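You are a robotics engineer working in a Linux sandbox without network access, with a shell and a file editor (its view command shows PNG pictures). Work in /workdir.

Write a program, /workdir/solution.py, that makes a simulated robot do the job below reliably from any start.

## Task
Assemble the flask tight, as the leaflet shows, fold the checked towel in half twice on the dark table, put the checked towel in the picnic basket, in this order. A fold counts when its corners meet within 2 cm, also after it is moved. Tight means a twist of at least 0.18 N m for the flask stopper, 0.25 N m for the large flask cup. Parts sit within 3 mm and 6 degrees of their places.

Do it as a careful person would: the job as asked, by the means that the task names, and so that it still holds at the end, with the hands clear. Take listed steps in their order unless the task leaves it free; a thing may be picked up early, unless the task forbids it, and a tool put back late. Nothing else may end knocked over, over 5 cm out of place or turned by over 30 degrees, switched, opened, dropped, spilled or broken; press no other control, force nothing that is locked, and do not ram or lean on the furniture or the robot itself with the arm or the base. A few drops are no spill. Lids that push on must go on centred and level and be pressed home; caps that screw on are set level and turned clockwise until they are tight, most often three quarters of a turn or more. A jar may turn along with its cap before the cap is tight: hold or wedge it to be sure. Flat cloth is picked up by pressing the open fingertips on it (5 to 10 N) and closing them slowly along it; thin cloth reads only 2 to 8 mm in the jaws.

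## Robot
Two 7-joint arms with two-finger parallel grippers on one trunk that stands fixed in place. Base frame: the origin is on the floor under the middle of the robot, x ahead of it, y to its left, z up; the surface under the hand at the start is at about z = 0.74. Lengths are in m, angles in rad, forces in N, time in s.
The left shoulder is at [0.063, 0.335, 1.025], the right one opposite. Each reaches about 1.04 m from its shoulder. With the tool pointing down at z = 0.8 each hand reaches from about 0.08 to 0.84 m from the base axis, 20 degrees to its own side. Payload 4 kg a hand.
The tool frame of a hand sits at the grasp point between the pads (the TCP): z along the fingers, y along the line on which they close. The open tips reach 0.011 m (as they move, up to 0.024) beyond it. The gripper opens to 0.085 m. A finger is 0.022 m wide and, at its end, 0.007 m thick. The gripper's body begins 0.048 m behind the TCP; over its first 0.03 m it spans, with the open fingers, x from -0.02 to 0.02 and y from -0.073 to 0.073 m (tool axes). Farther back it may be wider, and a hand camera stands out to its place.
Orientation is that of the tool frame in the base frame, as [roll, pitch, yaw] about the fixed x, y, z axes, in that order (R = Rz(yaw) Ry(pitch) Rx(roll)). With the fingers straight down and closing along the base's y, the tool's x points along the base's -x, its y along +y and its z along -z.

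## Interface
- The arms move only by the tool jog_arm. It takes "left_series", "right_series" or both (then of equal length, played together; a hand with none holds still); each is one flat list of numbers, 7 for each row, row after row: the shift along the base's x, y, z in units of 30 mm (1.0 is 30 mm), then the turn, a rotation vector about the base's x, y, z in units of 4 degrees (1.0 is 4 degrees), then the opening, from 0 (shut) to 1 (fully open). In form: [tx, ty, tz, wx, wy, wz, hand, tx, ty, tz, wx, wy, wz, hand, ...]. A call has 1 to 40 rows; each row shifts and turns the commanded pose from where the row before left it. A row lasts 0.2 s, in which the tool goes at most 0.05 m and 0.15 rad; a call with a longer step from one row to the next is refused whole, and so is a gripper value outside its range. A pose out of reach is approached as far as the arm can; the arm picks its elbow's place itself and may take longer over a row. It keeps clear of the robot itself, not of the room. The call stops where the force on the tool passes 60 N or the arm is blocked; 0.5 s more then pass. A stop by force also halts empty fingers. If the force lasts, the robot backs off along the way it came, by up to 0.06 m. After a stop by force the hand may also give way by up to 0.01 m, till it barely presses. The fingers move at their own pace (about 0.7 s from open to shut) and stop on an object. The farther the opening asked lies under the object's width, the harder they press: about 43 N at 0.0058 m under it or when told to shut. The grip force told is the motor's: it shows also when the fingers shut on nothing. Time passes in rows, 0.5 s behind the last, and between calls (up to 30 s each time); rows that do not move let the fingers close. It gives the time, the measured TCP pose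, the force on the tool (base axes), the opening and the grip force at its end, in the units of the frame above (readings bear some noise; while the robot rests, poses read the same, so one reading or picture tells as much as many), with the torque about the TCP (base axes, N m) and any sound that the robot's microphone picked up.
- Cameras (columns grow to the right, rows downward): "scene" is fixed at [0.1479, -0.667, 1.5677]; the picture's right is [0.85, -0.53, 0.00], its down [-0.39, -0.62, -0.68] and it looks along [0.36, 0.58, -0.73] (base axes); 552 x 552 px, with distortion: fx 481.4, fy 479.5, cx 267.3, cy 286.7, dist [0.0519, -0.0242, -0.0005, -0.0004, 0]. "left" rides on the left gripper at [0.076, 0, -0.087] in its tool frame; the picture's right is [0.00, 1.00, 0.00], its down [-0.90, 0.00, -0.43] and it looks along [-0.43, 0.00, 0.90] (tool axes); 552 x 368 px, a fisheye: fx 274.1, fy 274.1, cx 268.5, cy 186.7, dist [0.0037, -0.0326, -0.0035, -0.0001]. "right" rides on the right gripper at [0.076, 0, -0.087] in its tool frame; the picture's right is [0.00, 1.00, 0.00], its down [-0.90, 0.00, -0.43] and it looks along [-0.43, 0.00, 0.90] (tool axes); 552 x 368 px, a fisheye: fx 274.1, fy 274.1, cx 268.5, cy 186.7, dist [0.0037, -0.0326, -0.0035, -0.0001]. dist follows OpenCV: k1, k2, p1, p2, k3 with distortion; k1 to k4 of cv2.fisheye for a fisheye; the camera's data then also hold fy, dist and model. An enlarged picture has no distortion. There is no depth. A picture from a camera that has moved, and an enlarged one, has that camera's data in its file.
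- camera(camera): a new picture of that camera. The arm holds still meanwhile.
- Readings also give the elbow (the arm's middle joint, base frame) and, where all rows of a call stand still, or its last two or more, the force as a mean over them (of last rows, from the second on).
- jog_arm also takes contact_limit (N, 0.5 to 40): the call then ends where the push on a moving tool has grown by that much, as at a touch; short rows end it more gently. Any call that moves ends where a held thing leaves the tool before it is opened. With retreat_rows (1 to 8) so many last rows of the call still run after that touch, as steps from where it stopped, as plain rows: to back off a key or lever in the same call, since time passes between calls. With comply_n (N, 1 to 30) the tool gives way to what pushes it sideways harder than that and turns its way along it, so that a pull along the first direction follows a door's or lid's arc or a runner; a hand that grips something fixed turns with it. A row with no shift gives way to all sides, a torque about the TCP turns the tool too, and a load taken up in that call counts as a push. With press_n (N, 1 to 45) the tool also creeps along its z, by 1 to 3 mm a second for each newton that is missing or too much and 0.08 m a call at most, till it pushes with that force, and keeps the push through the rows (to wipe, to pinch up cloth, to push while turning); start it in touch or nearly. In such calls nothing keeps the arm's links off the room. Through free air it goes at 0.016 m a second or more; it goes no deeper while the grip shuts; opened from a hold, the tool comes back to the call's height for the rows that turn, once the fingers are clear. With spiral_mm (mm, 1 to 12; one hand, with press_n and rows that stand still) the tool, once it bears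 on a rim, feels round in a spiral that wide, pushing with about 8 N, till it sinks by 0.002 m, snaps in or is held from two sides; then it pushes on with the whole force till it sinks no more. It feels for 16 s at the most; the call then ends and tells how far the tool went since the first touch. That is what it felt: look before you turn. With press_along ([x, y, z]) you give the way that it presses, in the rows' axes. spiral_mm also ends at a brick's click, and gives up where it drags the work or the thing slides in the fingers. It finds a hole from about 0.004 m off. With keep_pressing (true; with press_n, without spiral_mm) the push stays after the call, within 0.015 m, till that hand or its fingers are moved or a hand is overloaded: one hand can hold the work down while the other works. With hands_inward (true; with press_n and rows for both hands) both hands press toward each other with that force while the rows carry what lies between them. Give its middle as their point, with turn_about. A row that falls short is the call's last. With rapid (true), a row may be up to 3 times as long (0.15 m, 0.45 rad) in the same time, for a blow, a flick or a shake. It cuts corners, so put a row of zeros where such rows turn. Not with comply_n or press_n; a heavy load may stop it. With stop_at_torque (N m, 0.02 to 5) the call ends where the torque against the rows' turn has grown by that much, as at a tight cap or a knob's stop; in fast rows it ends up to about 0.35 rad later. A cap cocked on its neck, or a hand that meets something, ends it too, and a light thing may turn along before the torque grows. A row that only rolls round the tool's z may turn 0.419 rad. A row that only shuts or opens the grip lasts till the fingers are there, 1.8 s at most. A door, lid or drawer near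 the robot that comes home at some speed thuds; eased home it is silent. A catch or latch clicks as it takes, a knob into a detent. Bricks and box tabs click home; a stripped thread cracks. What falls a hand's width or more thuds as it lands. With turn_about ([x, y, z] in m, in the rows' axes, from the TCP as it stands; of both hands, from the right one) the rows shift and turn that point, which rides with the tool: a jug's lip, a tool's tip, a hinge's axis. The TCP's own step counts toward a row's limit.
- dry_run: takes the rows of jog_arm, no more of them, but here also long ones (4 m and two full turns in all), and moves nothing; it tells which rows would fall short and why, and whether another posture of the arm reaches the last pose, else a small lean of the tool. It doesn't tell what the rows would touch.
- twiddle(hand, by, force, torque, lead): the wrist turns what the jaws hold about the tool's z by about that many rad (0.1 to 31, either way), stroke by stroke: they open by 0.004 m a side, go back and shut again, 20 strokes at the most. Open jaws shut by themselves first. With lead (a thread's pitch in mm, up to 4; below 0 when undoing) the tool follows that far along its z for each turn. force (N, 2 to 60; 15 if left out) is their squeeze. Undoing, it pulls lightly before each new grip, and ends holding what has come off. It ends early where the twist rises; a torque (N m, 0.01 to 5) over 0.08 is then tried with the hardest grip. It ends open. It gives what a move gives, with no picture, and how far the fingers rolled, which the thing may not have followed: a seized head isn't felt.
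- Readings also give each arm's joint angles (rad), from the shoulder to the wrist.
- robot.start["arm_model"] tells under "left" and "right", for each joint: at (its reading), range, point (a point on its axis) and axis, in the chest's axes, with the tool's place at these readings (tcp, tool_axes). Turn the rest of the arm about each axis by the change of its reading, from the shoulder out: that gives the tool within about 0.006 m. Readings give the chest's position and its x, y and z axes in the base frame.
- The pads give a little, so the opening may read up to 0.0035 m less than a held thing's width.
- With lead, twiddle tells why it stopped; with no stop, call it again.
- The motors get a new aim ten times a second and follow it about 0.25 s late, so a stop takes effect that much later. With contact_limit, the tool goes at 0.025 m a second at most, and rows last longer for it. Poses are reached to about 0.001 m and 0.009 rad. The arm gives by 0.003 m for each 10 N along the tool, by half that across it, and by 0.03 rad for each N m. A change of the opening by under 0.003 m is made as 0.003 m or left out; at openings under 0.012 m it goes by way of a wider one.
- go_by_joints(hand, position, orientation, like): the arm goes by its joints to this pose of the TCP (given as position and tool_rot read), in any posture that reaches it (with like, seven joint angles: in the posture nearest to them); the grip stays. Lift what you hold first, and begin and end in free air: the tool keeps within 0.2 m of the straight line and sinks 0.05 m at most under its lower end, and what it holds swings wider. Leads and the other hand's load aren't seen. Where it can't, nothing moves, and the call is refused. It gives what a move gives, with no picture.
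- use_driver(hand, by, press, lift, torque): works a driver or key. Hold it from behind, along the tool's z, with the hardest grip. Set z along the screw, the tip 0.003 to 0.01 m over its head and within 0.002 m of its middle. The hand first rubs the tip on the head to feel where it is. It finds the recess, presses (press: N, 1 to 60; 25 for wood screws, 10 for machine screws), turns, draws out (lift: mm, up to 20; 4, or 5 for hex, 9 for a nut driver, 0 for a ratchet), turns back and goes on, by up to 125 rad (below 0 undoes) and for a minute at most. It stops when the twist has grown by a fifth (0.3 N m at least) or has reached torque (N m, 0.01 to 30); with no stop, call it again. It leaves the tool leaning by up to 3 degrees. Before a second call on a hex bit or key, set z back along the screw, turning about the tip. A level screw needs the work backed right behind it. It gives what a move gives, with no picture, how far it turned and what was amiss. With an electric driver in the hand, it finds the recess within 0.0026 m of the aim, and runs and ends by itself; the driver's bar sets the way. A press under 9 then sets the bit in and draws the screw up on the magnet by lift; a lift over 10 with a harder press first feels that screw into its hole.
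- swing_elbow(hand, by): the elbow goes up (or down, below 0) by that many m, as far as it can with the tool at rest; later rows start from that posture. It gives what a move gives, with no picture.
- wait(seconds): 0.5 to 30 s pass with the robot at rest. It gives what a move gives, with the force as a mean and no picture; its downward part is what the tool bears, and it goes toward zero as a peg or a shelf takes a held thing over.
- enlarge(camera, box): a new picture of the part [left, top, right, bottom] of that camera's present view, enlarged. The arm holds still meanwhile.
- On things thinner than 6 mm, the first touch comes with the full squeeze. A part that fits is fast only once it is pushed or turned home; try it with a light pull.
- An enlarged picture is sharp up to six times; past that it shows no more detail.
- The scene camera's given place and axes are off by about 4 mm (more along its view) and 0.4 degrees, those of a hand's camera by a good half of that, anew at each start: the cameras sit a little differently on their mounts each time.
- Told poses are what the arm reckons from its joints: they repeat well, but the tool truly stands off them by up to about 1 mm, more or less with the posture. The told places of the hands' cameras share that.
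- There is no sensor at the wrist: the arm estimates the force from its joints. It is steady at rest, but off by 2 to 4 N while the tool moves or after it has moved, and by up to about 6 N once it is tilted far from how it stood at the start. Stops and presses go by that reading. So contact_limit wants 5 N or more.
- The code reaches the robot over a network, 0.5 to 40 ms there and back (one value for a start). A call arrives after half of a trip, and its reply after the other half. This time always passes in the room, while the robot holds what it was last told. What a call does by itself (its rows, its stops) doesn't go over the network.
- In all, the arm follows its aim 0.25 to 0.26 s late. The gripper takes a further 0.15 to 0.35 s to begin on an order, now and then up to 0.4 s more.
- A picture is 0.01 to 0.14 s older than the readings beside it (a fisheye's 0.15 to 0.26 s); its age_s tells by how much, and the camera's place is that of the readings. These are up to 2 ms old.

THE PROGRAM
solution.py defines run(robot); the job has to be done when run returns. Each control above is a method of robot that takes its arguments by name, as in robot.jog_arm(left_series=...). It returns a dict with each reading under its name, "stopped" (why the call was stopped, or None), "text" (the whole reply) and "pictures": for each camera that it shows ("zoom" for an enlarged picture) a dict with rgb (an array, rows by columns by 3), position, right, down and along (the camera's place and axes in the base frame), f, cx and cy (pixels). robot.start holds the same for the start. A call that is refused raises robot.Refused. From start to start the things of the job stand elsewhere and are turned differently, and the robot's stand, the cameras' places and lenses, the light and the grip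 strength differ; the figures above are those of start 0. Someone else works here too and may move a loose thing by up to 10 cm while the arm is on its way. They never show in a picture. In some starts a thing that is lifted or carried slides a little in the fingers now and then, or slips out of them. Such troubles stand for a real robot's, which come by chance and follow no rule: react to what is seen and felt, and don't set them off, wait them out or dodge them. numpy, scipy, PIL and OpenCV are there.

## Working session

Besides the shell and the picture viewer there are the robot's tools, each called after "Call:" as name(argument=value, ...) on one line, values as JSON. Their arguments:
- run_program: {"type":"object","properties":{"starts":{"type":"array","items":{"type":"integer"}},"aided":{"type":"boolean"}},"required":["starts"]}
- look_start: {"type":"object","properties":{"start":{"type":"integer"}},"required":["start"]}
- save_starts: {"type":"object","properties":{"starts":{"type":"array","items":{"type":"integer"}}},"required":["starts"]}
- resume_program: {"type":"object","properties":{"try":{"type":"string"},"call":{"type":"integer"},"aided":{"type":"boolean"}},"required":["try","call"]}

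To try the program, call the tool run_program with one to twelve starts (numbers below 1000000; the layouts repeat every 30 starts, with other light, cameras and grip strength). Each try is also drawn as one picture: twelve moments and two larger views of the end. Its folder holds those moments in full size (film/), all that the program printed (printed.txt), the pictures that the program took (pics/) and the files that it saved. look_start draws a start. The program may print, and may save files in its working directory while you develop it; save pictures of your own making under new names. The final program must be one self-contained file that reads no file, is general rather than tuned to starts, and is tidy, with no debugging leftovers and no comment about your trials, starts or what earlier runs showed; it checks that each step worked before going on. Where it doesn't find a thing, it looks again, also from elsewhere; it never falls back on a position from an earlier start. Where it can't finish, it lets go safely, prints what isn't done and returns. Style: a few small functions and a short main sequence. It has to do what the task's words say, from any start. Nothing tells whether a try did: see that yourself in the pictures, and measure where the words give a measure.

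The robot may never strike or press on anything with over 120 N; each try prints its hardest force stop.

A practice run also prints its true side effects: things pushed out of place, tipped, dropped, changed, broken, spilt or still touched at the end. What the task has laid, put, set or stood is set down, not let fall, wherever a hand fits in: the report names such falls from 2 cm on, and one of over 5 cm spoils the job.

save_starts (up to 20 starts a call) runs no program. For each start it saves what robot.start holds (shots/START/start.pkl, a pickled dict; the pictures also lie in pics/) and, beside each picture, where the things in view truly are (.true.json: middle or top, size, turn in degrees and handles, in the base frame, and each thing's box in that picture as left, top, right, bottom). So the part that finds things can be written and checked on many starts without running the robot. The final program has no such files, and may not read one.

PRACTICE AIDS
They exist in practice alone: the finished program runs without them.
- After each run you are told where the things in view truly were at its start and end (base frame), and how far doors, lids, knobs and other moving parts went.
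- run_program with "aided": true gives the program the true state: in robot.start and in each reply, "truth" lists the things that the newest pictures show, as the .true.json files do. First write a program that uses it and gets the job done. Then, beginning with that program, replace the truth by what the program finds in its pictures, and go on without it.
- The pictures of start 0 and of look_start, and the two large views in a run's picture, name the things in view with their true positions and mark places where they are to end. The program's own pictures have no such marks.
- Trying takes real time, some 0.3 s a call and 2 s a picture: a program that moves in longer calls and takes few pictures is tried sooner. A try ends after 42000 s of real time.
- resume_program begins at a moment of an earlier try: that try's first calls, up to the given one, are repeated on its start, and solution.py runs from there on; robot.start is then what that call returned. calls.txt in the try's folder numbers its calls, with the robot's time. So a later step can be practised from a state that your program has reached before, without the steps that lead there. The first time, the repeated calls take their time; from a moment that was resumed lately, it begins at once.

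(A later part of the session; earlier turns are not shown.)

```bash
cd /workdir && cat src/c_table.py && cat src/g_main.py
```

```text
# ---------------------------------------------------------------- the table

# tilt: from upright, or None if that is not known; toward: the bearing to which a tilted thing's top points
Thing = namedtuple("Thing", "xy part tilt toward", defaults=(0, 0))
BASKET = (0.29, 0.205, 0.055)               # its length, width and height


def thing_axis(thing):
    """A thing's part, its place, and its axis as seen from above."""
    return thing.part, thing.xy, np.sin(thing.tilt or 0) * heading(thing.toward)


def front_edge(views, about, ys):
    """Where the table's near edge runs, given roughly that and the ys of its bare cells."""
    grid = Grid((about - 0.03, np.percentile(ys, 20)), (about + 0.03, np.percentile(ys, 80)), 0.002)
    woodiness = np.median(blend(views, grid.level(0)) @ [1, 3, 0], 1)
    return grid.xy[np.argmax(np.gradient(ndimage.gaussian_filter1d(woodiness, 1))), 0, 0]


class Table:
    """What stands where: the top's edges, leaflets, low clutter, and loose things as upright cylinders."""

    def __init__(self, views):
        self.grid = grid = Grid((0.1, -1.1), (1.05, 0.95), 0.005)
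        points, x = grid.level(0), grid.xy[..., 0]
        seen = np.array([in_view(view, points) for view in views])
        light, red, blue = np.moveaxis([tones(sample(view, points), wood_colour(view)) for view in views], -1, 0)
        wood = seen & (np.abs(light + 0.05) < 0.45) & (np.abs(red + 0.04) < 0.11) & (np.abs(blue - 0.04) < 0.12)
        grey = seen & (red < -0.17) & (blue > 0.12)
        self.bare = morph(wood.sum(0) > 0.25 * seen.sum(0), cv2.MORPH_OPEN, 1)
        top = blobs(morph(self.bare, cv2.MORPH_OPEN, 3))[0]
        self.front, self.back = front_edge(views, np.percentile(x[top], 0.2), grid.xy[top][:, 1]), np.percentile(x[top], 99.8)
        self.top = hull(blobs(morph(self.bare, cv2.MORPH_OPEN, 1))[0])
        paper = (grey.sum(0) > 0.5 * seen.sum(0)) & ~self.bare & (x > self.front) & (x < self.back - 0.01)
        self.tall, self.walls, self.basket = np.zeros(grid.shape, bool), np.zeros(grid.shape, bool), None
        for sheet in blobs(morph(morph(paper, cv2.MORPH_CLOSE, 1), cv2.MORPH_OPEN, 3)):
            if sheet.sum() > 150 and x[sheet].max() > self.back - 0.1 and x[sheet].min() > self.front + 0.15:
                self.tall |= hull(sheet)
        self.to_tall, self.things = self.distances(self.tall), {}
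        self.parts = {part.name: part for part in (FLASK, *PARTS)}
        edges = blend(views, Grid(grid.low, grid.xy[-1, -1] + 0.001, grid.pitch / 2).level(0.005), edginess)[::2, ::2, 0]
        busy = (edges > np.median(edges[top]) + 0.9) & (x > self.front + 0.015) & (x < self.back - 0.025)
        self.set_clutter(morph(ndimage.binary_fill_holes(busy), cv2.MORPH_ERODE, 1))

    def distances(self, mask):
        return ndimage.distance_transform_edt(~mask) * self.grid.pitch

    def set_clutter(self, mask):
        self.clutter, self.to_clutter = mask, self.distances(mask | self.tall)

    def set_basket(self, basket):
        """Note where the basket stands; its walls count as clutter."""
        others, self.basket = self.clutter & ~self.walls, basket
        self.walls = self.in_basket(self.grid.xy) & ~self.in_basket(self.grid.xy, 0.012)
        self.set_clutter(others | self.walls)

    def in_basket(self, xy, inset=0.0):
        centre, angle = self.basket
        offsets = (xy - centre) @ np.transpose([heading(angle), heading(angle + np.pi / 2)])
        return np.all(np.abs(offsets) < np.divide(BASKET[:2], 2) - inset, -1)

    def wipe(self, xy, radius):
        """Strike a loose thing's own traces from the clutter."""
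        away = length(self.grid.xy - xy)
        labels, _ = ndimage.label(self.clutter)
        for label in set(labels[away < radius]) - {0}:
            trace = labels == label
            self.set_clutter(self.clutter & ~(trace if away[trace].max() < radius + 0.06 else away < radius + 0.025))

    def holds(self, xy):
        """Whether a thing could stand at these places."""
        return ((self.grid.lookup(1.0 * self.top, xy) > 0.5) & (xy[..., 0] > self.front + 0.01) & (xy[..., 0] < self.back - 0.01)
                & (self.grid.lookup(self.to_tall, xy) > 0.01))

    def apart(self, xy, but=()):
        """How far these places lie from the nearest loose thing's middle."""
        return np.min([np.ones(np.shape(xy)[:-1])] + [length(xy - thing.xy) for name, thing in self.things.items()
                                                      if name not in but], 0)

    def room(self, centres, radii, but=(), slack=0):
        """The least gap between these balls and everything that stands on the table, give or take the slack."""
        xy, height = centres[..., :2], centres[..., 2] - TABLE
        foot = xy - np.multiply.outer(height.clip(0, 0.29), [0.24, 0])        # leaflets lean back
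        sides = [(self.grid.lookup(self.to_tall, foot), 0.29), (self.back + 0.03 - xy[..., 0], 9),
                 (self.grid.lookup(self.to_clutter, xy) - slack, 0.075)]
        for part, middle, axis in (thing_axis(thing) for name, thing in self.things.items() if name not in but):
            along = np.clip((xy - middle) @ axis, -part.height / 2, part.height / 2)
            sides.append((length(xy - middle - np.multiply.outer(along, axis)) - part.radius - slack,
                          max(part.height * (1 - length(axis)), 2 * part.radius * length(axis))))
        gaps = [np.hypot(np.maximum(across, 0), np.maximum(height - top, 0)) for across, top in sides]
        return (np.min(gaps, 0) - radii).min(-1)

    def spots(self, name, near, apart):
        """Free places for a loose thing, best first: so far from the others, and near this place."""
        xy = self.grid.xy[::3, ::3].reshape(-1, 2)
        xy = xy[(xy[:, 0] > self.front + 0.07) & (xy[:, 0] < self.back - 0.05) & self.holds(xy - [0, 0.1])
                & (self.grid.lookup(self.to_clutter, xy) > 0.055)]
        gap = self.apart(xy, [name])
        order = np.argsort(0.1 * length(xy - near) - np.minimum(gap, apart))
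        return xy[order][gap[order] > 0.07]


def hand_balls(position, attitude, width, load=None):
    """Balls that cover the hand and its load."""
    pad = width / 2
    paired = [(0, pad + 0.004, 0.008, 0.012), (0, pad + 0.012, -0.018, 0.015), (0, 0.052, -0.058, 0.022),
              (0.076, 0.02, -0.1, 0.03)]
    balls = paired + [(x, -y, z, radius) for x, y, z, radius in paired]
    balls = np.array(balls + [(0, 0, -z, 0.045) for z in (0.1, 0.15, 0.2, 0.25, 0.31)])
    centres, radii = position + balls[:, :3] @ tool_axes(attitude).T, balls[:, 3]
    if load:
        radius = load.part.radius
        centres, radii = np.vstack([centres, position - UP * (load.hang - radius / 2)]), np.append(radii, radius)
    return centres, radii


def hand_room(table, poses, width, load=None, but=(), slack=0):
    return min(table.room(*hand_balls(*pose, width, load), but, slack) for pose in poses)


def draw_in(arm, position, attitude):
    """The place nearest to this one, at its height, that the arm reaches in this attitude."""
    outward = np.append(heading(bearing(position - 0.31 * tool_axes(attitude)[:, 2] - arm.shoulder)), 0)
    for shift in sorted(np.arange(-0.3, 0.15, 0.01), key=abs):
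        if arm.reaches(position + shift * outward, attitude, 0.008):
            return position + shift * outward
    return position


def travel(arm, table, position, attitude, pause=0):
    """Go up, across and down to a pose, clear of everything on the way; a load is kept as low as that allows."""
    def clear_height(place, held):
        def merit(height):
            pose = draw_in(arm, at(place, height), held), held
            return min(hand_room(table, [pose], arm.width, arm.load, slack=0.025 if arm.load else 0.1), 0.02)

        return max(np.arange(floor, max(floor + 0.01, 0.5), 0.02), key=lambda height: merit(height) - 0.001 * height)

    ends = arm.aim[2] - TABLE, position[2] - TABLE
    floor = max(min(ends), 0.025 + arm.load.hang) if arm.load else max(ends)
    across = [(arm.aim, arm.attitude)] + arm.line([*position[:2], arm.aim[2]], attitude, 0.035)
    heights = ndimage.maximum_filter1d([clear_height(*pose) for pose in across], 3 if arm.load else 999)
    route = [(draw_in(arm, at(place, height), held), held) for (place, held), height in zip(across, heights)]
    poses = []
    for pose in route + [(position, attitude)]:
        poses += arm.line(*pose, step=0.036 if arm.load else 0.045, start=poses[-1] if poses else None)
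    if not play({arm: poses + poses[-1:] * pause}):
        raise Mishap(f"the {arm.side} arm was stopped on its way")


def best_attitude(arm, table, poses_of, width, pitches=(0,), but=(), yaws=np.arange(-3.6, 3.6, 0.15)):
    """(room, attitude) in which the arm reaches all positions of poses_of(attitude) with the most room."""
    choices = []
    for pitch in pitches:
        for yaw in yaws:
            attitude = np.array([yaw, pitch, 0])
            poses = [(position, attitude) for position in poses_of(attitude)]
            if all(arm.reaches(*pose) for pose in poses):
                room = hand_room(table, poses, width, but=but)
                twist = abs(yaw - bearing(poses[0][0] - arm.shoulder))
                choices.append((min(room, 0.025) - 0.002 * twist - 0.03 * abs(pitch), room, attitude))
    return max(choices, key=lambda choice: choice[0])[1:] if choices else (-1, None)


def rest_pose(arm):
    return np.array([0.42, 1.45 * arm.shoulder[1], 1.12]), np.array([0, 0.1, 0])


def elbow_astray(arm):
    return abs(arm.read("joint angles")[2]) > 0.3


def rest(arm, table):
    """Park the arm high up on its own side, with its elbow up."""
    if length(arm.aim - rest_pose(arm)[0]) > 0.001:
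        travel(arm, table, *rest_pose(arm))
    if elbow_astray(arm):
        arm.swing(*rest_pose(arm))


def rest_both(arms, table):
    for arm in arms:
        rest(arm, table)


def get_ready(arms):
    """Bring both arms from any start to their resting places."""
    play({arm: arm.line([0.42, arm.aim[1], 1.15]) for arm in arms})
    for arm in arms:
        arm.swing(*rest_pose(arm))


def survey(arms):
    """Hand pictures of the whole table, in three rows."""
    views = []
    for x, pitch, order in [(0.64, 0.5, 1), (0.5, 0.35, -1), (0.43, -0.15, 1)]:
        for sideways in [(0.6, -0.2), (0.4, -0.4), (0.2, -0.6), (0.0, -0.75)][::order]:
            paths = {arm: arm.line([x, y, 1.08], (0, pitch, 0)) for arm, y in zip(arms, sideways)}
            play({arm: poses + poses[-1:] * 3 for arm, poses in paths.items()})
            views += [arm.picture() for arm in arms]
    for index, arm in enumerate(arms):
        arm.wood = np.median([wood_colour(view) for view in views[index::2]], 0)
    return views


def find_basket(views):
    """The middle of the wicker basket and the bearing of its long side, or None."""
    grid = Grid((0.15, -1.15), (0.95, 0.15), 0.003)
    yellow = -blend(views, grid.level(BASKET[2]))[..., 1:].sum(-1)
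    pieces = blobs(morph(cv2.GaussianBlur(yellow, (0, 0), 1.5) > 0.12, cv2.MORPH_OPEN, 8))
    if not pieces:
        return None

    def walls(pose, outset):
        ahead, left = heading(pose[2]), heading(pose[2] + np.pi / 2)
        corners = [pose[:2] + a * (BASKET[0] / 2 + outset) * ahead + b * (BASKET[1] / 2 + outset) * left
                   for a, b in ((1, 1), (1, -1), (-1, -1), (-1, 1), (1, 1))]
        return grid.lookup(yellow, np.linspace(corners[:-1], corners[1:], 40)[3:-3]).mean(0)

    def contrast(pose):
        return walls(pose, -0.005) - walls(pose, 0.005)

    box = grid.places(cv2.boxPoints(cv2.minAreaRect(cv2.findNonZero(pieces[0].astype(np.uint8)))))
    long = max(box[1] - box[0], box[2] - box[1], key=length)
    rough = np.append(box.mean(0), bearing(long * np.sign(long[0])))
    pose = optimize.minimize(lambda pose: -contrast(pose).sum(), rough, method="Nelder-Mead", options={
        "initial_simplex": rough + np.vstack([np.zeros(3), np.diag([0.005, 0.005, 0.03])])}).x
    log("basket", rough, pose, contrast(pose))
    return (pose[:2], pose[2]) if np.sort(contrast(pose))[1] > 0.05 else None


# ---------------------------------------------------------------- the job

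def towel_zone(table, basket):
    """The stretch between the basket and the things on the left; the towel is struck from the clutter."""
    x, y = np.moveaxis(table.grid.xy, -1, 0)
    table.set_clutter(table.clutter & (y > basket[0][1] + 0.6))
    left = y[table.clutter & ~table.tall & (x < table.front + 0.33)].min(initial=9)
    middle = max(basket[0][1] + 0.385, min(0, left - 0.3))
    table.set_basket(basket)
    return Zone(min(table.front + 0.367, x[table.tall & (np.abs(y - middle) < 0.3)].min(initial=9) - 0.004), middle)


def park_flask(arms, table, zone):
    """Stand the flask well away from the zone, unless it is there already."""
    def distance(xy):
        return np.hypot(np.maximum(xy[..., 0] - zone.far, 0), np.maximum(xy[..., 1] - zone.y - 0.25, 0)).clip(0, 0.22)

    flask = table.things[FLASK.name]
    if flask.tilt != 0 or distance(flask.xy) < 0.22:
        spots = table.spots(FLASK.name, flask.xy, 0)
        spots = spots[spots[:, 1] > zone.y]
        move(arms, table, FLASK.name, spots[np.argsort(-distance(spots), kind="stable")])


def make_room(arms, flask):
    """Survey the table anew and clear a zone on it for the towel; returns (table, zone)."""
    for _ in range(3):
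        views = survey(arms)
        table, basket = Table(views), find_basket(views)
        pickle.dump(views, open("survey2.pkl", "wb"))
        if basket:
            table.parts[FLASK.name], table.things[FLASK.name] = flask.part, flask
            table.wipe(flask.xy, FLASK.radius)
            zone = towel_zone(table, basket)
            log("zone", zone, table.front, table.back, basket, "true", true_table(V["layout"])[1], LAYOUTS[V["layout"]]["table"], LAYOUTS[V["layout"]]["basket"])
            rest_both(arms, table)
            persist(arms, table, park_flask, zone)
            log("parked", table.things[FLASK.name].xy, arms[0].readings["clock"])
            rest_both(arms, table)
            return table, zone
    raise Failure("the basket is nowhere to be seen")


def fold_and_pack(arms, table, zone):
    """Fold the towel and lay it in the basket, beginning anew whenever a check fails."""
    dice = np.random.default_rng(0)
    for attempt in range(8):
        slack = 0.011 + 0.001 * attempt
        try:
            if attempt:
                fetch(arms, table, zone)
            pack(arms, table, fold_twice(arms, table, zone, dice, slack), slack + 0.02)
            return rest_both(arms, table)
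        except Mishap as mishap:
            print(f"{mishap}; beginning the towel anew")
            log("REDO", mishap)
    raise Failure("the towel kept coming out askew")


def hands_off(arms):
    """Lower what a hand still holds till it touches something, let go, and draw the hand back."""
    for arm in arms:
        arm.resync()
        if arm.width == 0:
            arm.go(at(arm.aim, min(arm.aim[2] - TABLE, 0.03)), contact_limit=6)
        arm.grip(JAWS)
        arm.go(arm.aim - 0.1 * arm.axes[:, 2])


def run(robot):
    readings = dict(robot.start)
    arms = Arm(robot, "left", readings), Arm(robot, "right", readings)
    to_do = "assemble the flask, fold the towel, put it in the basket"
    begin(arms)
    try:
        get_ready(arms)
        flask = assemble(arms)
        to_do = "fold the towel, put it in the basket"
        fold_and_pack(arms, *make_room(arms, flask))
    except (Failure, robot.Refused) as failure:
        log("FAILED", failure); show(arms[0], "end"); show(arms[1], "end")
        hands_off(arms)
        print(f"Not done: {to_do} ({failure}).")
```

```bash
cd /workdir && cat src/e_cloth.py
```

```text
# ---------------------------------------------------------------- seeing the towel

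LONG, SHORT = 0.43, 0.313                   # the towel's sides
CHECK = 0.0391                              # the period of its checks
Zone = namedtuple("Zone", "far y")          # where the towel is worked on: its far limit and its middle


def look_down(arms, table, zone):
    """Pictures from these hands, high over the near and the far part of the zone, so that no glare is in all."""
    for arm in arms:
        arm.width = JAWS
    follow({arm: [(draw_in(arm, at(arm.aim, max(arm.aim[2] - TABLE, 0.2)), arm.attitude), arm.attitude)]
            for arm in arms}, step=0.045)
    views, apart = [], 0.17 * (len(arms) - 1)
    for ahead, pitch in ((0.08, 0.4), (0.25, 0)):
        attitude = np.array([0, pitch, 0])
        places = {arm: lens_over(at((table.front + ahead, zone.y - apart * arm.winding), 0), attitude, 0.42) for arm in arms}
        follow({arm: [(draw_in(arm, place, attitude), attitude)] for arm, place in places.items()}, step=0.045, pause=3)
        views += [arm.picture() for arm in arms]
    for arm in arms:
        if elbow_astray(arm):
            log("elbow reset", arm.side, arm.read("joint angles"))
            arm.swing(arm.aim, arm.attitude)
    return views


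def calibrate_on_checks(arm, table, xy):
    def sight():
        views.append(np.sqrt(sample(arm.close_up(at(xy, 0), 0.04), grid.level(0.002))))
        match = cv2.matchTemplate(views[-1], views[0][40:-40, 40:-40], cv2.TM_CCOEFF_NORMED)
        return grid.places(np.array(cv2.minMaxLoc(match)[3]))[0]

    grid, views = Grid(xy - 0.03, xy + 0.03, 0.0003), []
    calibrate(arm, table, at(xy, 0.002), sight)


def look_closely(arm, table, xy, radius=0.04):
    """An enlarged picture from straight above this place."""
    point = at(xy, 0.004)
    _, attitude = best_attitude(arm, table, lambda pose: [lens_over(point, pose)], arm.width, LEANS)
    if attitude is None:
        raise Mishap("the towel is out of reach")
    travel(arm, table, lens_over(point, attitude), attitude, pause=3)
    return arm.close_up(point, radius)


def local_mean(values, cells, blur):
    """Around each cell of a grid, the mean of the values in the chosen cells."""
    return ndimage.gaussian_filter(values * cells, blur) / (ndimage.gaussian_filter(1.0 * cells, blur) + 1e-9)


def checked_cells(light, red, blue, allowed):
    """The largest patch of cells that lie between cream squares in most of these level views."""
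    seen = ~light.mask
    paler = ndimage.gaussian_filter(red.data, (0, 7, 7)) - ndimage.gaussian_filter(red.data, (0, 1, 1))
    cream = ((red < -0.15) & (paler > 0.04) & (red + blue < 0.03) & (light > -1.1)).filled(False) & allowed
    checked = [morph(morph(squares, cv2.MORPH_OPEN, 1), cv2.MORPH_CLOSE, 11) for squares in cream]
    pieces = blobs(morph(np.sum(checked & seen, 0) > 0.55 * seen.sum(0), cv2.MORPH_OPEN, 2))
    if not pieces or pieces[0].sum() < 1000:
        raise Mishap("the towel is not to be seen")
    return ndimage.binary_fill_holes(pieces[0])


def towel_cells(light, red, blue, on_table):
    """The checked cells and all up to the rim round them, in a blend of tones that evens out checks and glare."""
    wicker = morph(np.ma.median(red + blue, 0).filled(0) < -0.25, cv2.MORPH_OPEN, 5)
    foreign = morph(wicker, cv2.MORPH_DILATE, 2) | light.mask.all(0)
    core = checked_cells(light, red, blue, on_table & ~foreign)
    outside = foreign | ~morph(core, cv2.MORPH_DILATE, 18)
    blend = cv2.GaussianBlur(np.ma.median(light - 1.3 * blue - 0.5 * red, 0).filled(-1), (0, 0), 0.7)
    wood = local_mean(blend, on_table & ~foreign & ~morph(core, cv2.MORPH_DILATE, 11), 12)
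    bright = blend > np.maximum(wood + 0.2, (wood + local_mean(blend, core, 12)) / 2)
    inside = blobs(morph(core | bright & ~outside, cv2.MORPH_ERODE, 1))[0]
    image = cv2.merge([np.uint8(np.clip(100 + 120 * blend, 0, 255))] * 3)
    cells = cv2.watershed(image, np.int32(np.where(inside, 2, outside))) == 2
    return ndimage.binary_fill_holes(blobs(morph(morph(cells, cv2.MORPH_CLOSE, 2), cv2.MORPH_OPEN, 1))[0])


class Outline:
    """The towel as seen from above: the cells that it covers, and which way its checks run."""

    def __init__(self, views, table, zone):
        self.grid = grid = Grid((table.front - 0.04, zone.y - 0.62), (table.front + 0.46, zone.y + 0.45), 0.002)
        points = grid.level(0.003)
        x = grid.xy[..., 0]
        seen = np.array([in_view(view, points) for view in views]) & (x > table.front - 0.02) & (x < zone.far)
        layers = [tones(cv2.blur(sample(view, points), (2, 2)), wood_colour(view)) for view in views]
        light, red, blue = (np.ma.array(tone, mask=~seen) for tone in np.moveaxis(layers, -1, 0))
        self.mask = towel_cells(light, red, blue, x > table.front + 0.008)
        self.handy = (x > table.front + 0.03) & (x < zone.far - 0.05) & (table.grid.lookup(table.to_clutter, grid.xy) > 0.035)
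        self.area = self.mask.sum() * grid.pitch ** 2
        self.depth = (ndimage.distance_transform_edt(self.mask) - ndimage.distance_transform_edt(~self.mask)) * grid.pitch
        checks = red.mean(0).filled(0)
        checks = (checks - checks[self.mask].mean()) * self.mask
        waves = {angle: np.exp(2j * np.pi / CHECK * grid.xy @ heading(angle)) for angle in np.arange(12) * np.pi / 12}
        self.grain = sum(np.exp(4j * angle) * np.abs(ndimage.gaussian_filter(checks * wave, 10)) ** 2
                         for angle, wave in waves.items())
        self.clear = 0.3 * np.percentile(np.abs(self.grain[self.mask]), 90)
        cells = cv2.findNonZero(self.mask.astype(np.uint8))
        self.vertices = grid.places(cv2.approxPolyDP(cv2.convexHull(cells), 4, True))
        box = grid.places(cv2.boxPoints(cv2.minAreaRect(cells)))
        self.centre = box.mean(0)
        self.ahead = max(box - np.roll(box, 1, 0), key=lambda side: side[0] / length(side))
        self.ahead /= length(self.ahead)
        self.left = heading(bearing(self.ahead) + np.pi / 2)
        self.size = np.ptp(box @ np.transpose([self.ahead, self.left]), axis=0)
        self.folded = 0.88 * self.size.prod() < self.area < 0.56 * LONG * SHORT

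    def edge(self, start, direction):
        """Where a ray from this place leaves the towel."""
        across = np.multiply.outer(np.linspace(-0.02, 0.02, 11), heading(bearing(direction) + np.pi / 2))
        rays = start + across[:, None] + np.multiply.outer(np.arange(0.0005, 0.3, 0.001), direction)
        return start + direction * 0.001 * np.median((self.grid.lookup(self.depth, rays) > 0).sum(1))

    def chord(self, through, direction):
        """How wide the towel is along this line."""
        return length(self.edge(through, direction) - self.edge(through, -direction))

    def inside(self, xy, inset):
        """The place nearest to this one that lies so far inside the towel, and where a hand can pinch it."""
        places = self.grid.xy[(self.depth >= min(inset, self.depth.max())) & self.handy]
        if not len(places):
            return self.inside(xy, inset - 0.01) if inset > 0.01 else xy
        return places[np.argmin(length(places - xy))]

    def along_checks(self, places, angle):
        """From 1 where clear checks run at this angle, over 0 where they are blurred, to -1 where they cross it."""
        grain = self.grid.lookup(self.grain, places)
        return np.mean(np.cos(np.angle(grain) - 4 * angle) * np.minimum(np.abs(grain) / self.clear, 1))

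    def corner_likeness(self, vertex):
        """How much a vertex looks like one of the towel's own corners, from 0 to 1."""
        offsets = self.grid.xy[self.mask] - vertex
        offsets = offsets[(length(offsets) < 0.07) & (length(offsets) > 0.025)]
        spread = len(offsets) * self.grid.pitch ** 2 / (0.07 ** 2 - 0.025 ** 2) * 2
        inward = bearing(offsets.sum(0))
        squareness = 1 - abs(spread - 1.62) / 0.7
        return max(squareness, 0) * max(self.along_checks(vertex + 0.05 * heading(inward), inward + np.pi / 4), 0)

    def hem_likeness(self, first, second):
        """How much the line between two vertices looks like a long hem, by its length, course, checks and ends."""
        span, angle, line = length(second - first), bearing(second - first), np.linspace(first, second, 13)[2:-2]
        astray = np.mean(np.abs(self.grid.lookup(self.depth, line)))
        beside = line + 0.025 * self.inward(first, second)
        hem = max(self.along_checks(beside, angle), 0) * max(1 - astray / 0.025, 0)
        ends = [self.corner_likeness(vertex) for vertex in (first, second)]
        short = min(ends) * (abs(span - SHORT) < 0.02)
        return hem * (1.6 * min(span / LONG, 1) - 2 * short) + 0.8 * sum(ends) - abs(span - LONG) / 0.25

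    def inward(self, first, second):
        """The direction from the line between two vertices into the towel."""
        across = heading(bearing(second - first) + np.pi / 2)
        return across if across @ (self.centre - first) > 0 else -across

    def corner(self, end, side):
        """Where the near (-1) or far (1) edge meets the left (1) or right (-1) one, and how far the cloth stays from there."""
        outward = end * self.ahead, side * self.left
        cells = self.grid.xy[self.mask]
        inner = cells[np.argmax(cells @ sum(outward))] - 0.045 * sum(outward)
        xy = sum(self.edge(inner, direction) for direction in outward) - inner
        return xy, -float(self.grid.lookup(self.depth, xy))


def see_towel(arms, table, zone):
    views = look_down(arms, table, zone)
    outline = Outline(views, table, zone)
    record(arms, views, table, zone, outline)
    return outline


# ---------------------------------------------------------------- handling cloth

BITE = 0.05                                 # how much cloth a pinch gathers
ABREAST = -np.pi / 2                        # bearing from the left hand to the right one when they are side by side
TILTS = sorted(((pitch, roll) for pitch in np.arange(-0.9, 1, 0.1) for roll in np.arange(-0.9, 1, 0.1)),
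               key=lambda tilt: np.hypot(*tilt))[:250]


def tips_of(arm):
    return arm.position + tip_reach(arm.width) * arm.axes[:, 2]


def stance(arm, table, tips, yaw, pitch=0, roll=0):
    """The pose that puts the shut fingertips at this point, as near to this attitude as can be, or None."""
    for turn in (0, 0.3, -0.3, 0.7, -0.7, 1.2, -1.2):
        for tilt in TILTS:
            attitude = np.array([yaw + turn, pitch + tilt[0], roll + tilt[1]])
            position = tips + 0.011 * abs(np.sin(attitude[1])) * UP - tip_reach(0) * tool_axes(attitude)[:, 2]
            if (arm.reaches(position, attitude) and arm.posture(position, attitude)[5] > 0.2
                    and hand_room(table, [(position, attitude)], BITE) > 0.003):
                return position, attitude
    return None


def follow(routes, step=0.03, pause=0, **options):
    """Lead the arms through their poses in step with each other; True if they got to the end."""
    paths = {arm: [(arm.aim, arm.attitude)] for arm in routes}
    for goals in zip(*routes.values()):
        if any(goal is None for goal in goals):
            raise Mishap("the towel is out of reach")
        count = max(len(arm.line(*goal, step, start=paths[arm][-1])) for arm, goal in zip(routes, goals))
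        for arm, goal in zip(routes, goals):
            paths[arm] += arm.line(*goal, count=count, start=paths[arm][-1])
    return play({arm: poses[1:] + poses[-1:] * pause for arm, poses in paths.items()}, **options)


def lift(arms, height, **options):
    return follow({arm: [(arm.aim + height * UP, arm.attitude)] for arm in arms}, **options)


def arms_gap(poses):
    """The least distance between the middle lines of the two forearms and hands in these poses."""
    lines = []
    for arm, (position, attitude) in poses.items():
        along = tool_axes(attitude)[:, 2]
        wrist, lean = position - 0.31 * along, arm.posture(position, attitude)[1]
        elbow = arm.shoulder + UPPER * np.append(np.sin(lean) * heading(bearing(wrist - arm.shoulder)), np.cos(lean))
        lines.append(np.vstack([np.linspace(elbow, wrist, 9), np.linspace(wrist, position - 0.1 * along, 6)]))
    return length(lines[0][:, None] - lines[1]).min()


def holding(arms, least=0.0012):
    return [arm for arm in arms if arm.width == 0 and arm.opening > least]


def squeeze(arm):
    """Give the order to shut anew if the fingers have stalled before they press."""
    if arm.read("finger_force") < 20:
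        arm.grip(0.0035)
        arm.grip(0)


def gather(poses, bite):
    """Press the open fingertips on the cloth, close them along it and lift it a little."""
    for arm in poses:
        if arm.width == 0:
            arm.go(poses[arm][0] + 0.004 * UP)
        arm.width = bite
    follow({arm: [(position + height * UP, attitude) for height in (0.03, 0.008)]
            for arm, (position, attitude) in poses.items()}, pause=2)
    widths = [bite] * 5 + [*np.arange(bite - 0.006, 0.002, -0.006), 0, 0, 0]
    rows = [float(value) for width in widths for value in (0, 0, 0, 0, 0, 0, width / JAWS)]
    next(iter(poses)).call("jog_arm", **{f"{arm.side}_series": rows for arm in poses},
                           press_n=9, press_along=[0, 0, -1])
    for arm in poses:
        arm.width = 0
        arm.resync()
    lift(poses, 0.004, pause=2)
    for arm in poses:
        squeeze(arm)
    lift(poses, 0.016, step=0.015, pause=1)
    st(poses, "lifted %d" % (1000 * bite))


def approach(poses):
    """Bring the hands over their poses, each from its own side."""
    if any(pose is None for pose in poses.values()):
        raise Mishap("the towel is out of reach")
    for arm in poses:
        arm.width = BITE
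    if not follow({arm: [(draw_in(arm, position + [0, -0.07 * arm.winding, 0.17], attitude), attitude),
                         (position + 0.06 * UP, attitude)] for arm, (position, attitude) in poses.items()}, step=0.045):
        raise Mishap("the hands were stopped on their way to the towel")


def pinch(poses, bite=BITE, least=0.0012):
    """Pinch the cloth under the hands; one that gets less than it should tries a wider bite."""
    for wider in (0, 0.005, 0.012, 0.02):
        gather({arm: pose for arm, pose in poses.items() if not holding([arm], least)}, bite + wider)
        if holding(poses, 0.015):
            break
        if len(holding(poses, least)) == len(poses):
            return
    release(list(poses), 0.035)
    raise Mishap("the fingers did not get the towel")


def release(arms, width=0.022):
    if not arms:
        return
    for arm in arms:
        arm.width = width
    lift(arms, 0)
    follow({arm: [(arm.aim - 0.07 * arm.axes[:, 2], arm.attitude)] for arm in arms}, step=0.02)


class Carrier:
    """Two hands that hold the towel between them and turn with it."""

    def __init__(self, arms, table):
        self.arms, self.table, self.tilts = arms, table, np.zeros((2, 2))
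        self.yaws = [arm.attitude[0] - self.axis for arm in arms]
        self.span = self.distance

    @property
    def middle(self):
        return np.mean([tips_of(arm)[:2] for arm in self.arms], 0)

    @property
    def distance(self):
        return length(tips_of(self.arms[1]) - tips_of(self.arms[0]))

    @property
    def axis(self):
        return ABREAST + wrap(bearing(tips_of(self.arms[1]) - tips_of(self.arms[0])) - ABREAST)

    def keep_pitches(self):
        self.tilts[:, 0] = [arm.attitude[1] for arm in self.arms]

    def go(self, stations, **options):
        """Lead the hands through (middle, height, axis) stations; True if they got to the end."""
        return follow({arm: [stance(arm, self.table, at(middle + side * self.span * heading(axis), height),
                                    yaw + axis, *tilt) for middle, height, axis in stations]
                       for arm, side, yaw, tilt in zip(self.arms, (-0.5, 0.5), self.yaws, self.tilts)}, **options)

    def carry(self, stations, **options):
        if not self.go(stations, **options) or len(holding(self.arms)) < 2:
            raise Mishap("the towel did not follow both hands")

    def stretch(self, zone):
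        """Lift the towel over the zone and draw the hands apart till it is taut."""
        over = np.array([self.table.front + 0.13, zone.y])
        self.span -= 0.01
        if self.span < SHORT:
            self.keep_pitches()
        self.carry([(self.middle, 0.2, (self.axis + ABREAST) / 2), (over, 0.38, ABREAST)], step=0.04)
        self.span = 0.53
        self.go([(over, 0.38, ABREAST)], contact_limit=5)
        self.span = self.distance - 0.008
        st(self.arms, f"taut {self.span:.3f}")

    def lean(self, axis, swings):
        """From now on swing each hand's fingertips by so many rad along x and y, while the hands stand on this axis."""
        for yaw, tilt, swing in zip(self.yaws, self.tilts, swings):
            tilt += [heading(yaw + axis + side) @ swing for side in (0, np.pi / 2)]

    def lay(self, y, hang, end, height=0.004, lean=0.0):
        """Let the towel hang before the table and draw it up over the edge, which smooths it, as far as x = end.
        Where that is too near for the whole towel, a last pull upward fetches the rest."""
        def stations(*places):
            return [(np.array([x, y]), z, ABREAST) for x, z in places]

        front = self.table.front
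        before, shortfall = max(front - 0.07, (front + STAND) / 2), max(front + hang - 0.018 - end, 0)
        self.carry(stations((before, hang + 0.02)), pause=4)
        self.carry(stations((before, 0.42 * hang), (front - 0.02, 0.36 * hang), (front + 0.06, 0.05)))
        self.lean(ABREAST, [(-lean, 0)] * 2)
        self.carry(stations((end - max(0.03 - 3 * shortfall, 0), height + 0.02 + 2 * shortfall), (end, height)))

    def lay_sideways(self, zone, turn):
        """Turn the towel so far and draw it out from right to left, with the hands leaning apart."""
        x, axis = min(self.table.front + 0.18, zone.far - 0.035 - self.span / 2), ABREAST + turn
        self.lean(axis, [(0.3, 0.5 * arm.winding) for arm in self.arms])
        self.carry([(np.array([x - 0.03, zone.y - 0.1]), 0.47, axis - turn / 2), (np.array([x, zone.y - 0.25]), 0.47, axis)], pause=3)
        self.carry([(np.array([x, zone.y + y]), z, axis) for y, z in ((-0.13, 0.3), (0, 0.17), (0.12, 0.05), (0.22, 0.008))])


def trail(arm, other, table, zone):
    """Lay the towel out with one hand, from that arm's side of the zone to the other."""
    rest(other, table)
    x = table.front + 0.16
    stations = [(tips_of(arm), 0.25)] + [((x, zone.y + arm.winding * y), z) for y, z in
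                                         ((-0.2, 0.46), (-0.1, 0.4), (0.17, 0.06), (0.24, 0.015))]
    follow({arm: [stance(arm, table, at(xy, z), bearing(xy[:2] - arm.shoulder[:2])) for xy, z in stations]}, step=0.04)
    release([arm])
    rest(arm, table)
```

```bash
cd /workdir && cat src/f_towel.py
```

```text
# ---------------------------------------------------------------- spreading, folding and packing the towel

def spans(outline):
    """The towel's width at three distances from its near edge, and its depth at three places."""
    ahead, left, centre = outline.ahead, outline.left, outline.centre
    hem = outline.edge(centre, -ahead)
    return (np.array([outline.chord(hem + depth * ahead, left) for depth in (0.04, 0.13, 0.21)]),
            np.array([outline.chord(centre + out * outline.size[1] * left, ahead) for out in (-0.42, 0, 0.42)]))


def lies_open(outline):
    """Whether the towel shows its whole length and breadth, but for a far hem that may be turned back."""
    widths, depths = spans(outline)
    log("    widths", np.round(widths, 3), "depths", np.round(depths, 3))
    return np.all(np.abs(widths - LONG) < 0.012) and np.all((depths > 0.255) & (depths < SHORT + 0.012))


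def corners_clean(outline, slack):
    """Whether no corner is turned in. Those of a far hem that is turned back get smoothed in the first fold."""
    ends = (-1, 1) if spans(outline)[1][1] > SHORT - 0.018 else (-1,)
    return all(outline.corner(end, side)[1] < slack for end in ends for side in (1, -1))


def lies_narrow(outline):
    """Whether the towel lies as it would with a short hem turned over."""
    widths, depths = spans(outline)
    return 0.345 < widths.min() < LONG - 0.012 and np.ptp(widths) < 0.05 and np.median(depths) > 0.24


def hem_poses(arms, table, outline, first, second):
    """Poses in which the hands pinch the towel at two vertices, the left one's first; None if they can't.
    Jaws that close across a hem crease it, so they close along whatever may be a short hem if they can,
    and they keep off the very corners of a long one.
    A folded towel is pinched farther in, which takes its top layer only."""
    axis, inward = ABREAST + wrap(bearing(second - first) - ABREAST), outline.inward(first, second)
    inboard = (second - first) * 0.085 * (length(second - first) > 0.39)
    places = [outline.inside(vertex + 0.006 * inward, 0.035 if outline.folded else 0.015)
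              for vertex in (first + inboard, second - inboard)]
    across, along = (axis, axis + np.pi), (axis + np.pi / 2,) * 2
    for yaws, pitch in ((across if length(second - first) > SHORT + 0.035 else along, 0), (across, 0.35)):
        poses = {arm: stance(arm, table, at(xy, 0), yaw, pitch) for arm, xy, yaw in zip(arms, places, yaws)}
        if (all(pose is not None and length(pose[1][1:]) < 0.55 for pose in poses.values())
                and length(places[1] - places[0]) > 0.18 and arms_gap(poses) > 0.17):
            return poses
    return None


def best_poses(arms, table, outline, luck):
    """Poses for both hands at the ends of a long hem, or what comes nearest to that; None if there are none."""
    def merit(first, second):
        aslant = abs(wrap(bearing(second - first) - ABREAST))
        return outline.hem_likeness(first, second) - 2 * (first[0] + second[0]) - 0.1 * aslant + luck()

    pairs = [(first, second) for first in outline.vertices for second in outline.vertices
             if length(first - second) > 0.2 and first[1] - second[1] > -0.2 * length(first - second)]
    pairs.sort(key=lambda pair: -merit(*pair))
    return next(filter(None, (hem_poses(arms, table, outline, *pair) for pair in pairs[:12])), None)


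def end_poses(arms, table, outline, side):
    """Poses for both hands at the ends of the left (1) or the right (-1) short hem, or None."""
    corners = [outline.corner(end, side)[0] for end in (side, -side)]
    return hem_poses(arms, table, outline, *corners) or hem_poses(arms, table, outline, *corners[::-1])


def spread_once(arms, table, zone, outline, luck, by_end):
    """Lay the towel out anew with both hands or, if it is too small a heap for that, pinch it with one."""
    poses = by_end and end_poses(arms, table, outline, by_end) or best_poses(arms, table, outline, luck)
    if poses is None:
        tip = max(outline.vertices, key=lambda vertex: outline.corner_likeness(vertex) + luck())
        xy = outline.inside(tip, 0.035 if outline.folded else 0.02)
        arm, other = sorted(arms, key=lambda arm: length(xy - arm.shoulder[:2]))
        rest(other, table)
        poses = {arm: stance(arm, table, at(xy, 0), bearing(xy - arm.shoulder[:2]))}
    mark([pose[0] for pose in poses.values() if pose])
    approach(poses)
    pinch(poses)
    if len(poses) == 2:
        carrier = Carrier(arms, table)
        by_far_hem = heading(carrier.axis + np.pi / 2) @ (outline.centre - carrier.middle) < 0
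        carrier.stretch(zone)
        if carrier.span > SHORT:
            carrier.lay(zone.y, SHORT, zone.far - 0.035)
        else:
            carrier.lay_sideways(zone, np.pi / 2 if by_far_hem and np.ptp(carrier.yaws) < 1 else -np.pi / 2)
        release(arms)


def shed(arms, table, zone):
    """If a hand still holds the towel, lay it out with that hand; end with both hands open."""
    keeper = holding(arms)[-1:]
    release([arm for arm in arms if arm not in keeper and arm.width == 0], BITE)
    for arm in keeper:
        trail(arm, arms[arms[0] is arm], table, zone)


def finger_pose(tip, attitude, width, side):
    """The pose that puts the left (1) or the right (-1) fingertip at this point."""
    return tip - tool_axes(attitude) @ [0, side * width / 2, tip_reach(width)], np.array(attitude, float)


def stroke(arm, table, anchor, outward):
    """Press down and open the jaws so that one finger stays at the anchor and the other wipes outward."""
    widths, attitude = np.linspace(0.013, JAWS, 13), [wrap(bearing(outward) + arm.winding * np.pi / 2), 0, 0]
    poses = [finger_pose(at(anchor, 0.01), attitude, width, -arm.winding) for width in widths]
    if not all(arm.reaches(*pose, 0.003) for pose in poses) or hand_room(table, poses[::12], JAWS) < 0:
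        return
    if length(arm.aim - poses[0][0]) > 0.15:
        approach({arm: poses[0]})
    arm.width = widths[0]
    follow({arm: [(poses[0][0] + height * UP, poses[0][1]) for height in (0.04, 0.015, 0)]}, pause=2)
    rows = arm.rows(poses[:1] * 5 + poses + poses[-1:] * 2, [widths[0]] * 5 + [*widths, JAWS, JAWS])
    arm.call("jog_arm", **{f"{arm.side}_series": rows}, press_n=6, press_along=[0, 0, -1])
    arm.width = JAWS
    arm.resync()
    st([arm], "stroked")
    lift([arm], 0.04)


def smooth(arms, table, outline, depths):
    """Stroke both ends of the towel outward at these distances from its near edge, to open a hem that is turned over."""
    for arm, outward in zip(arms, (outline.left, -outline.left)):
        hem = outline.edge(outline.centre + 0.13 * outward, -outline.ahead)
        for inner in (hem + depth * outline.ahead for depth in depths):
            stroke(arm, table, outline.edge(inner, outward) - (LONG - outline.chord(inner, outward) + 0.028) * outward, outward)


def open_corners(arms, table, outline):
    """Stroke those near corners outward that may be turned up; True if there were any."""
    turned = [(arm, -arm.winding) for arm in arms if outline.corner(-1, -arm.winding)[1] > 0.008]
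    for arm, side in turned:
        outward = (side * outline.left - outline.ahead) / np.sqrt(2)
        stroke(arm, table, outline.corner(-1, side)[0] - 0.06 * outward, outward)
    return bool(turned)


def spread_out(arms, table, zone, dice):
    """Lay the towel out again and again till it lies flat; returns its outline then."""
    stroked, smoothings = False, 0
    for done in range(40):
        try:
            outline = see_towel(arms, table, zone)
            is_open, narrow = lies_open(outline), lies_narrow(outline)
            if is_open and not stroked and open_corners(arms, table, outline):
                stroked = True
            elif is_open and corners_clean(outline, min(0.009 + 0.0004 * done, 0.014)):
                return outline
            elif narrow and not stroked:
                smooth(arms, table, outline, np.arange(0.02, 0.2, 0.04) if smoothings % 2 else (0.19, 0.11, 0.025))
                stroked, smoothings = True, smoothings + 1
            else:
                stroked, by_end = False, dice.choice((1, -1)) if narrow and smoothings % 4 == 0 else 0
                spread_once(arms, table, zone, outline, lambda: 0.03 * min(done, 12) * dice.normal(), by_end)
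        except Mishap as mishap:
            print(f"{mishap}; trying again")
            log("MISHAP", mishap)
        shed(arms, table, zone)
    raise Failure("the towel would not lie flat")


def fold_lengthwise(arms, table, zone, outline):
    """Pinch both ends of the long middle line, so that the halves hang together, and lay them down."""
    poses = {}
    for arm, side in zip(arms, (outline.left, -outline.left)):
        middle = outline.edge(outline.centre + 0.17 * side, -outline.ahead) + SHORT / 2 * outline.ahead
        poses[arm] = stance(arm, table, at(outline.edge(middle, side) - 0.014 * side, 0), bearing(-side))
    approach(poses)
    pinch(poses, 0.041)
    carrier = Carrier(arms, table)
    carrier.carry([(carrier.middle, SHORT / 2 + 0.01, carrier.axis)])
    carrier.lay(zone.y, SHORT / 2, np.clip(0.56, table.front + 0.2, zone.far - 0.07), 0.012)
    release(arms)


def fold_across(arms, table, zone, outline):
    """Raise the strip's short middle line from its far end, clamp the sloping ridge near the hems, and lift it level."""
    def on_ridge(arm, rise, slope, short=0.0, back=0.0):
        along, depth, pitch = holds[arm]
        attitude = np.array([yaw, pitch + slope, 0])
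        crest = at(hems - back * ahead, rise) + along * np.append(np.cos(slope) * ahead, np.sin(slope))
        return crest + (depth - short - tip_reach(0)) * tool_axes(attitude)[:, 2], attitude

    far, near = arms if zone.y > -0.03 else arms[::-1]
    middle = np.mean([outline.edge(outline.centre + 0.04 * outline.ahead, end) for end in (outline.left, -outline.left)], 0)
    fold = outline.edge(middle, outline.ahead) - 0.017 * outline.ahead
    hems = outline.edge(middle, -outline.ahead)
    ahead, yaw = (fold - hems) / length(fold - hems), bearing(fold - hems)
    holds = {far: (length(fold - hems), 0.02, -0.37), near: (0.04, 0.015, 0.15)}
    poses = {far: stance(far, table, at(fold, 0), yaw, -0.22), near: on_ridge(near, 0, 0.55, 0.07, 0.03)}
    approach(poses)
    pinch({far: poses[far]}, 0.046, 0.003)
    follow({far: [on_ridge(far, 0.002, slope) for slope in (0.3, 0.42, 0.55)]}, step=0.015)
    squeeze(far)
    near.width = 0.06
    follow({near: [on_ridge(near, 0.002, 0.55, short) for short in (0.055, 0)]}, step=0.02, pause=1)
    peek(near, "astride", r=0.07)
    near.grip(0)
    squeeze(near)
    st(arms, "clamped")
    if near.opening > 0.007:
        release(arms, 0.04)
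        raise Mishap("the ridge of the second fold came out double")
    stations = (0.035, 0.35), (0.1, 0.12), (LONG / 2 + 0.025, 0.12, 0, max(hems[0] - 0.42, 0))
    follow({arm: [on_ridge(arm, *station) for station in stations] for arm in arms}, step=0.02)
    carrier = Carrier(arms, table)
    carrier.keep_pitches()
    carrier.carry([(carrier.middle, LONG / 2 + 0.01, axis) for axis in (carrier.axis, ABREAST)], step=0.025, pause=2)
    rel(arms, "turned"); peek_scene(near, "turned", at(carrier.middle, 0.12), 0.17); log("    ", [np.round(1000 * (tips_of(a) - TABLE * UP)) for a in arms])
    carrier.lay(np.clip(0.05, zone.y, zone.y + 0.1), LONG / 2, table.front + 0.225, 0.006)
    release(arms)


def fits(outline, depth, width, slack):
    """Whether the towel is a rectangle of this size, with nothing sticking out by more than the slack."""
    log("    fits", outline.size - (depth, width), outline.area / (depth * width))
    excess = outline.size - (depth, width)
    return -0.01 < excess.min() and excess.max() < slack and -0.05 < outline.area / (depth * width) - 1 < 1.5 * slack


def fold_twice(arms, table, zone, dice, slack):
    """Spread the towel out and fold it in half both ways; returns its outline then."""
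    fold_lengthwise(arms, table, zone, spread_out(arms, table, zone, dice))
    outline = see_towel(arms, table, zone); gaps(arms[0])
    if not fits(outline, SHORT / 2, LONG, slack + 0.008):
        raise Mishap("the first fold came out askew")
    fold_across(arms, table, zone, outline)
    outline = see_towel(arms, table, zone); gaps(arms[0]); peek_scene(arms[0], "f2", at(outline.centre, 0), 0.15)
    if not fits(outline, LONG / 2 + 0.002, SHORT / 2, slack):
        raise Mishap("the second fold came out askew")
    return outline


def drift(before, after, wood, xy, most):
    """How far the checks round this place have moved toward the robot between two pictures from one place."""
    points = Grid(xy - [most + 0.03, 0.038], xy + [0.03, 0.038], 0.001).level(0.006)
    first, second = (tones(sample(view, points), wood)[..., 1] for view in (before, after))
    _, match, _, (column, row) = cv2.minMaxLoc(cv2.matchTemplate(second, first[-55:-5, 8:-8], cv2.TM_CCOEFF_NORMED))
    log("    drift", match, row - len(first) + 55, column - 8)
    if match < 0.5:
        raise Mishap("the towel went out of sight")
    return 0.001 * np.array([row - len(first) + 55, column - 8])


def push_out(arms, table, outline, overhang):
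    """Push the folded towel by its fold till its hems overhang the table's edge; returns the middle of the hems."""
    def behind(xy, height):
        return at(xy, height) - tip_reach(JAWS) * tool_axes(leaning)[:, 2], leaning

    pusher, watcher = arms
    hems, fold = (outline.edge(outline.centre, way * outline.ahead) for way in (-1, 1))
    leaning, looking = np.array([bearing(outline.ahead), 0.5, 0]), np.array([0, 0.3, 0])
    watcher.go(draw_in(watcher, lens_over(at((table.front + 0.12, hems[1] - 0.26), 0), looking, 0.36), looking), looking)
    if not follow({pusher: [behind(fold + out * outline.ahead, height)
                            for out, height in ((0.022, 0.08), (0.022, 0.02), (0.022, 0.007), (0.008, 0.007))]}, pause=2):
        raise Mishap("the hand did not get behind the towel")
    before = watcher.picture()
    for _ in range(8):
        step = min(hems[0] - table.front + overhang, 0.028)
        if step < 0.002:
            follow({pusher: [(pusher.aim + shift, leaning) for shift in ([0.015, 0, 0.003], [0.015, 0, 0.12])]})
            return hems
        pusher.go(pusher.aim - [step, 0, 0], step=0.008, pause=3)
        after = watcher.picture()
        hems, before = hems + drift(before, after, wood_colour(after), hems + [0.062, -0.025], step), after
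        rel(arms, "pushed %.0f" % (1000 * (hems[0] - table.front)))
    raise Mishap("the towel did not slide")


def clamp_hems(arm, table, y, roll, dip):
    """Get one finger under the overhanging hems, raise them and shut the jaws on all layers."""
    def lower_tip(out, height, width=JAWS):
        return finger_pose(at((table.front - out, y), height), attitude, width, -1)

    for lean in (0, 0.15, 0.3, 0.45):
        attitude = np.array([np.pi / 2, -lean, -roll])
        way = [lower_tip(*place) for place in ((0.045, 0.1), (0.042, 0), (0.034, -0.9 * dip), (0.006, -dip),
                                               (0.006, -0.7 * dip), (0.01, -0.3 * dip), (0.008, 0.003))]
        if all(arm.reaches(*pose, 0.005) for pose in way):
            break
    travel(arm, table, *way[0])
    if not follow({arm: way[1:]}, step=0.011):
        raise Mishap("the finger did not get under the towel")
    peek(arm, "under", at((table.front, y), 0), 0.06)
    widths = [*np.arange(0.075, 0, -0.01), 0, 0]
    poses = [lower_tip(0.008, 0.004, max(width, 0.004)) for width in widths]
    arm.call("jog_arm", **{f"{arm.side}_series": arm.rows(poses, widths)})
    arm.aim = poses[-1][0]
    arm.grip(0)
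    squeeze(arm)
    st([arm], "clamped"); peek(arm, "clamped", r=0.06)
    if not holding([arm], 0.0036):
        release([arm], 0.04)
        raise Mishap("the jaws missed a layer of the towel")


def lay_in_basket(arm, table):
    """Lift the clamped towel, draw it over the basket's near rim and along its floor."""
    def along_basket(stations):
        centre, angle = table.basket
        return [stance(arm, table, at(centre + along * heading(angle), height), angle - np.pi / 2, lean, -roll)
                for along, height, roll in stations]

    def carry(route, **options):
        if not follow({arm: route}, **options) or not holding([arm], 0.003):
            raise Mishap("the towel did not follow the hand")

    tips, (yaw, lean, roll) = tips_of(arm)[:2], arm.attitude
    carry([stance(arm, table, at(tips + [back, 0], height), yaw, lean, share * roll)
           for back, height, share in ((0.005, 0.04, 0.9), (0.05, 0.14, 0.4), (0.11, 0.22, 0), (0.11, 0.28, 0))], pause=2)
    rel([arm], "lifted"); peek_scene(arm, "lifted", tips_of(arm) - 0.1 * UP, 0.17)
    carry(along_basket([(-0.185, 0.28, 0)]), pause=3)
    table.set_basket(find_basket([arm.picture()]) or table.basket)
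    carry(along_basket([(-0.185, 0.28, 0), (-0.185, 0.22, 0)]), pause=2)
    carry(along_basket([(-0.13, 0.19, 0), (-0.03, 0.12, 0.1), (0.03, 0.06, 0.25), (0.072, 0.022, 0.35)]), step=0.02)
    gaps(arm); peek_scene(arm, "laid", at(table.basket[0], 0), 0.2)
    release([arm], 0.03)


def see_basket(arms, table):
    """The towel's outline as seen from above the basket and the share of it that lies inside, or (None, 0)."""
    rest(arms[0], table)
    (x, y), _ = table.basket
    try:
        outline = see_towel(arms[1:], table, Zone(x + BASKET[0] / 2 + 0.04, y))
    except Mishap:
        return None, 0
    return outline, table.in_basket(outline.grid.xy[outline.mask]).mean()


def pack(arms, table, outline, slack):
    """Take the folded towel by all its layers and lay it in the basket; the robot's stand may leave little room for that."""
    left, right = arms
    overhang, roll, dip = (0.03, 0.7, 0.036) if table.front > STAND + 0.09 else (0.026, 0.55, 0.02)
    hems = push_out(arms, table, outline, overhang)
    rest(left, table)
    clamp_hems(right, table, hems[1], roll, dip)
    lay_in_basket(right, table)
    outline, inside = see_basket(arms, table)
    log("    inside", inside); gaps(left); peek_scene(left, "end", at(table.basket[0], 0), 0.2)
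    if inside < 0.98 or not fits(outline, LONG / 2 + 0.002, SHORT / 2, slack):
        raise Mishap("the towel does not lie folded in the basket")


def fetch(arms, table, zone):
    """Bring the towel back to the zone if it is still held or lies in the basket."""
    shed(arms, table, zone)
    outline, inside = see_basket(arms, table)
    if inside > 0.15:
        poses = {arms[1]: stance(arms[1], table, at(outline.inside(outline.centre, 0.03), 0.008), table.basket[1] - np.pi / 2)}
        approach(poses)
        pinch(poses)
        shed(arms, table, zone)
```

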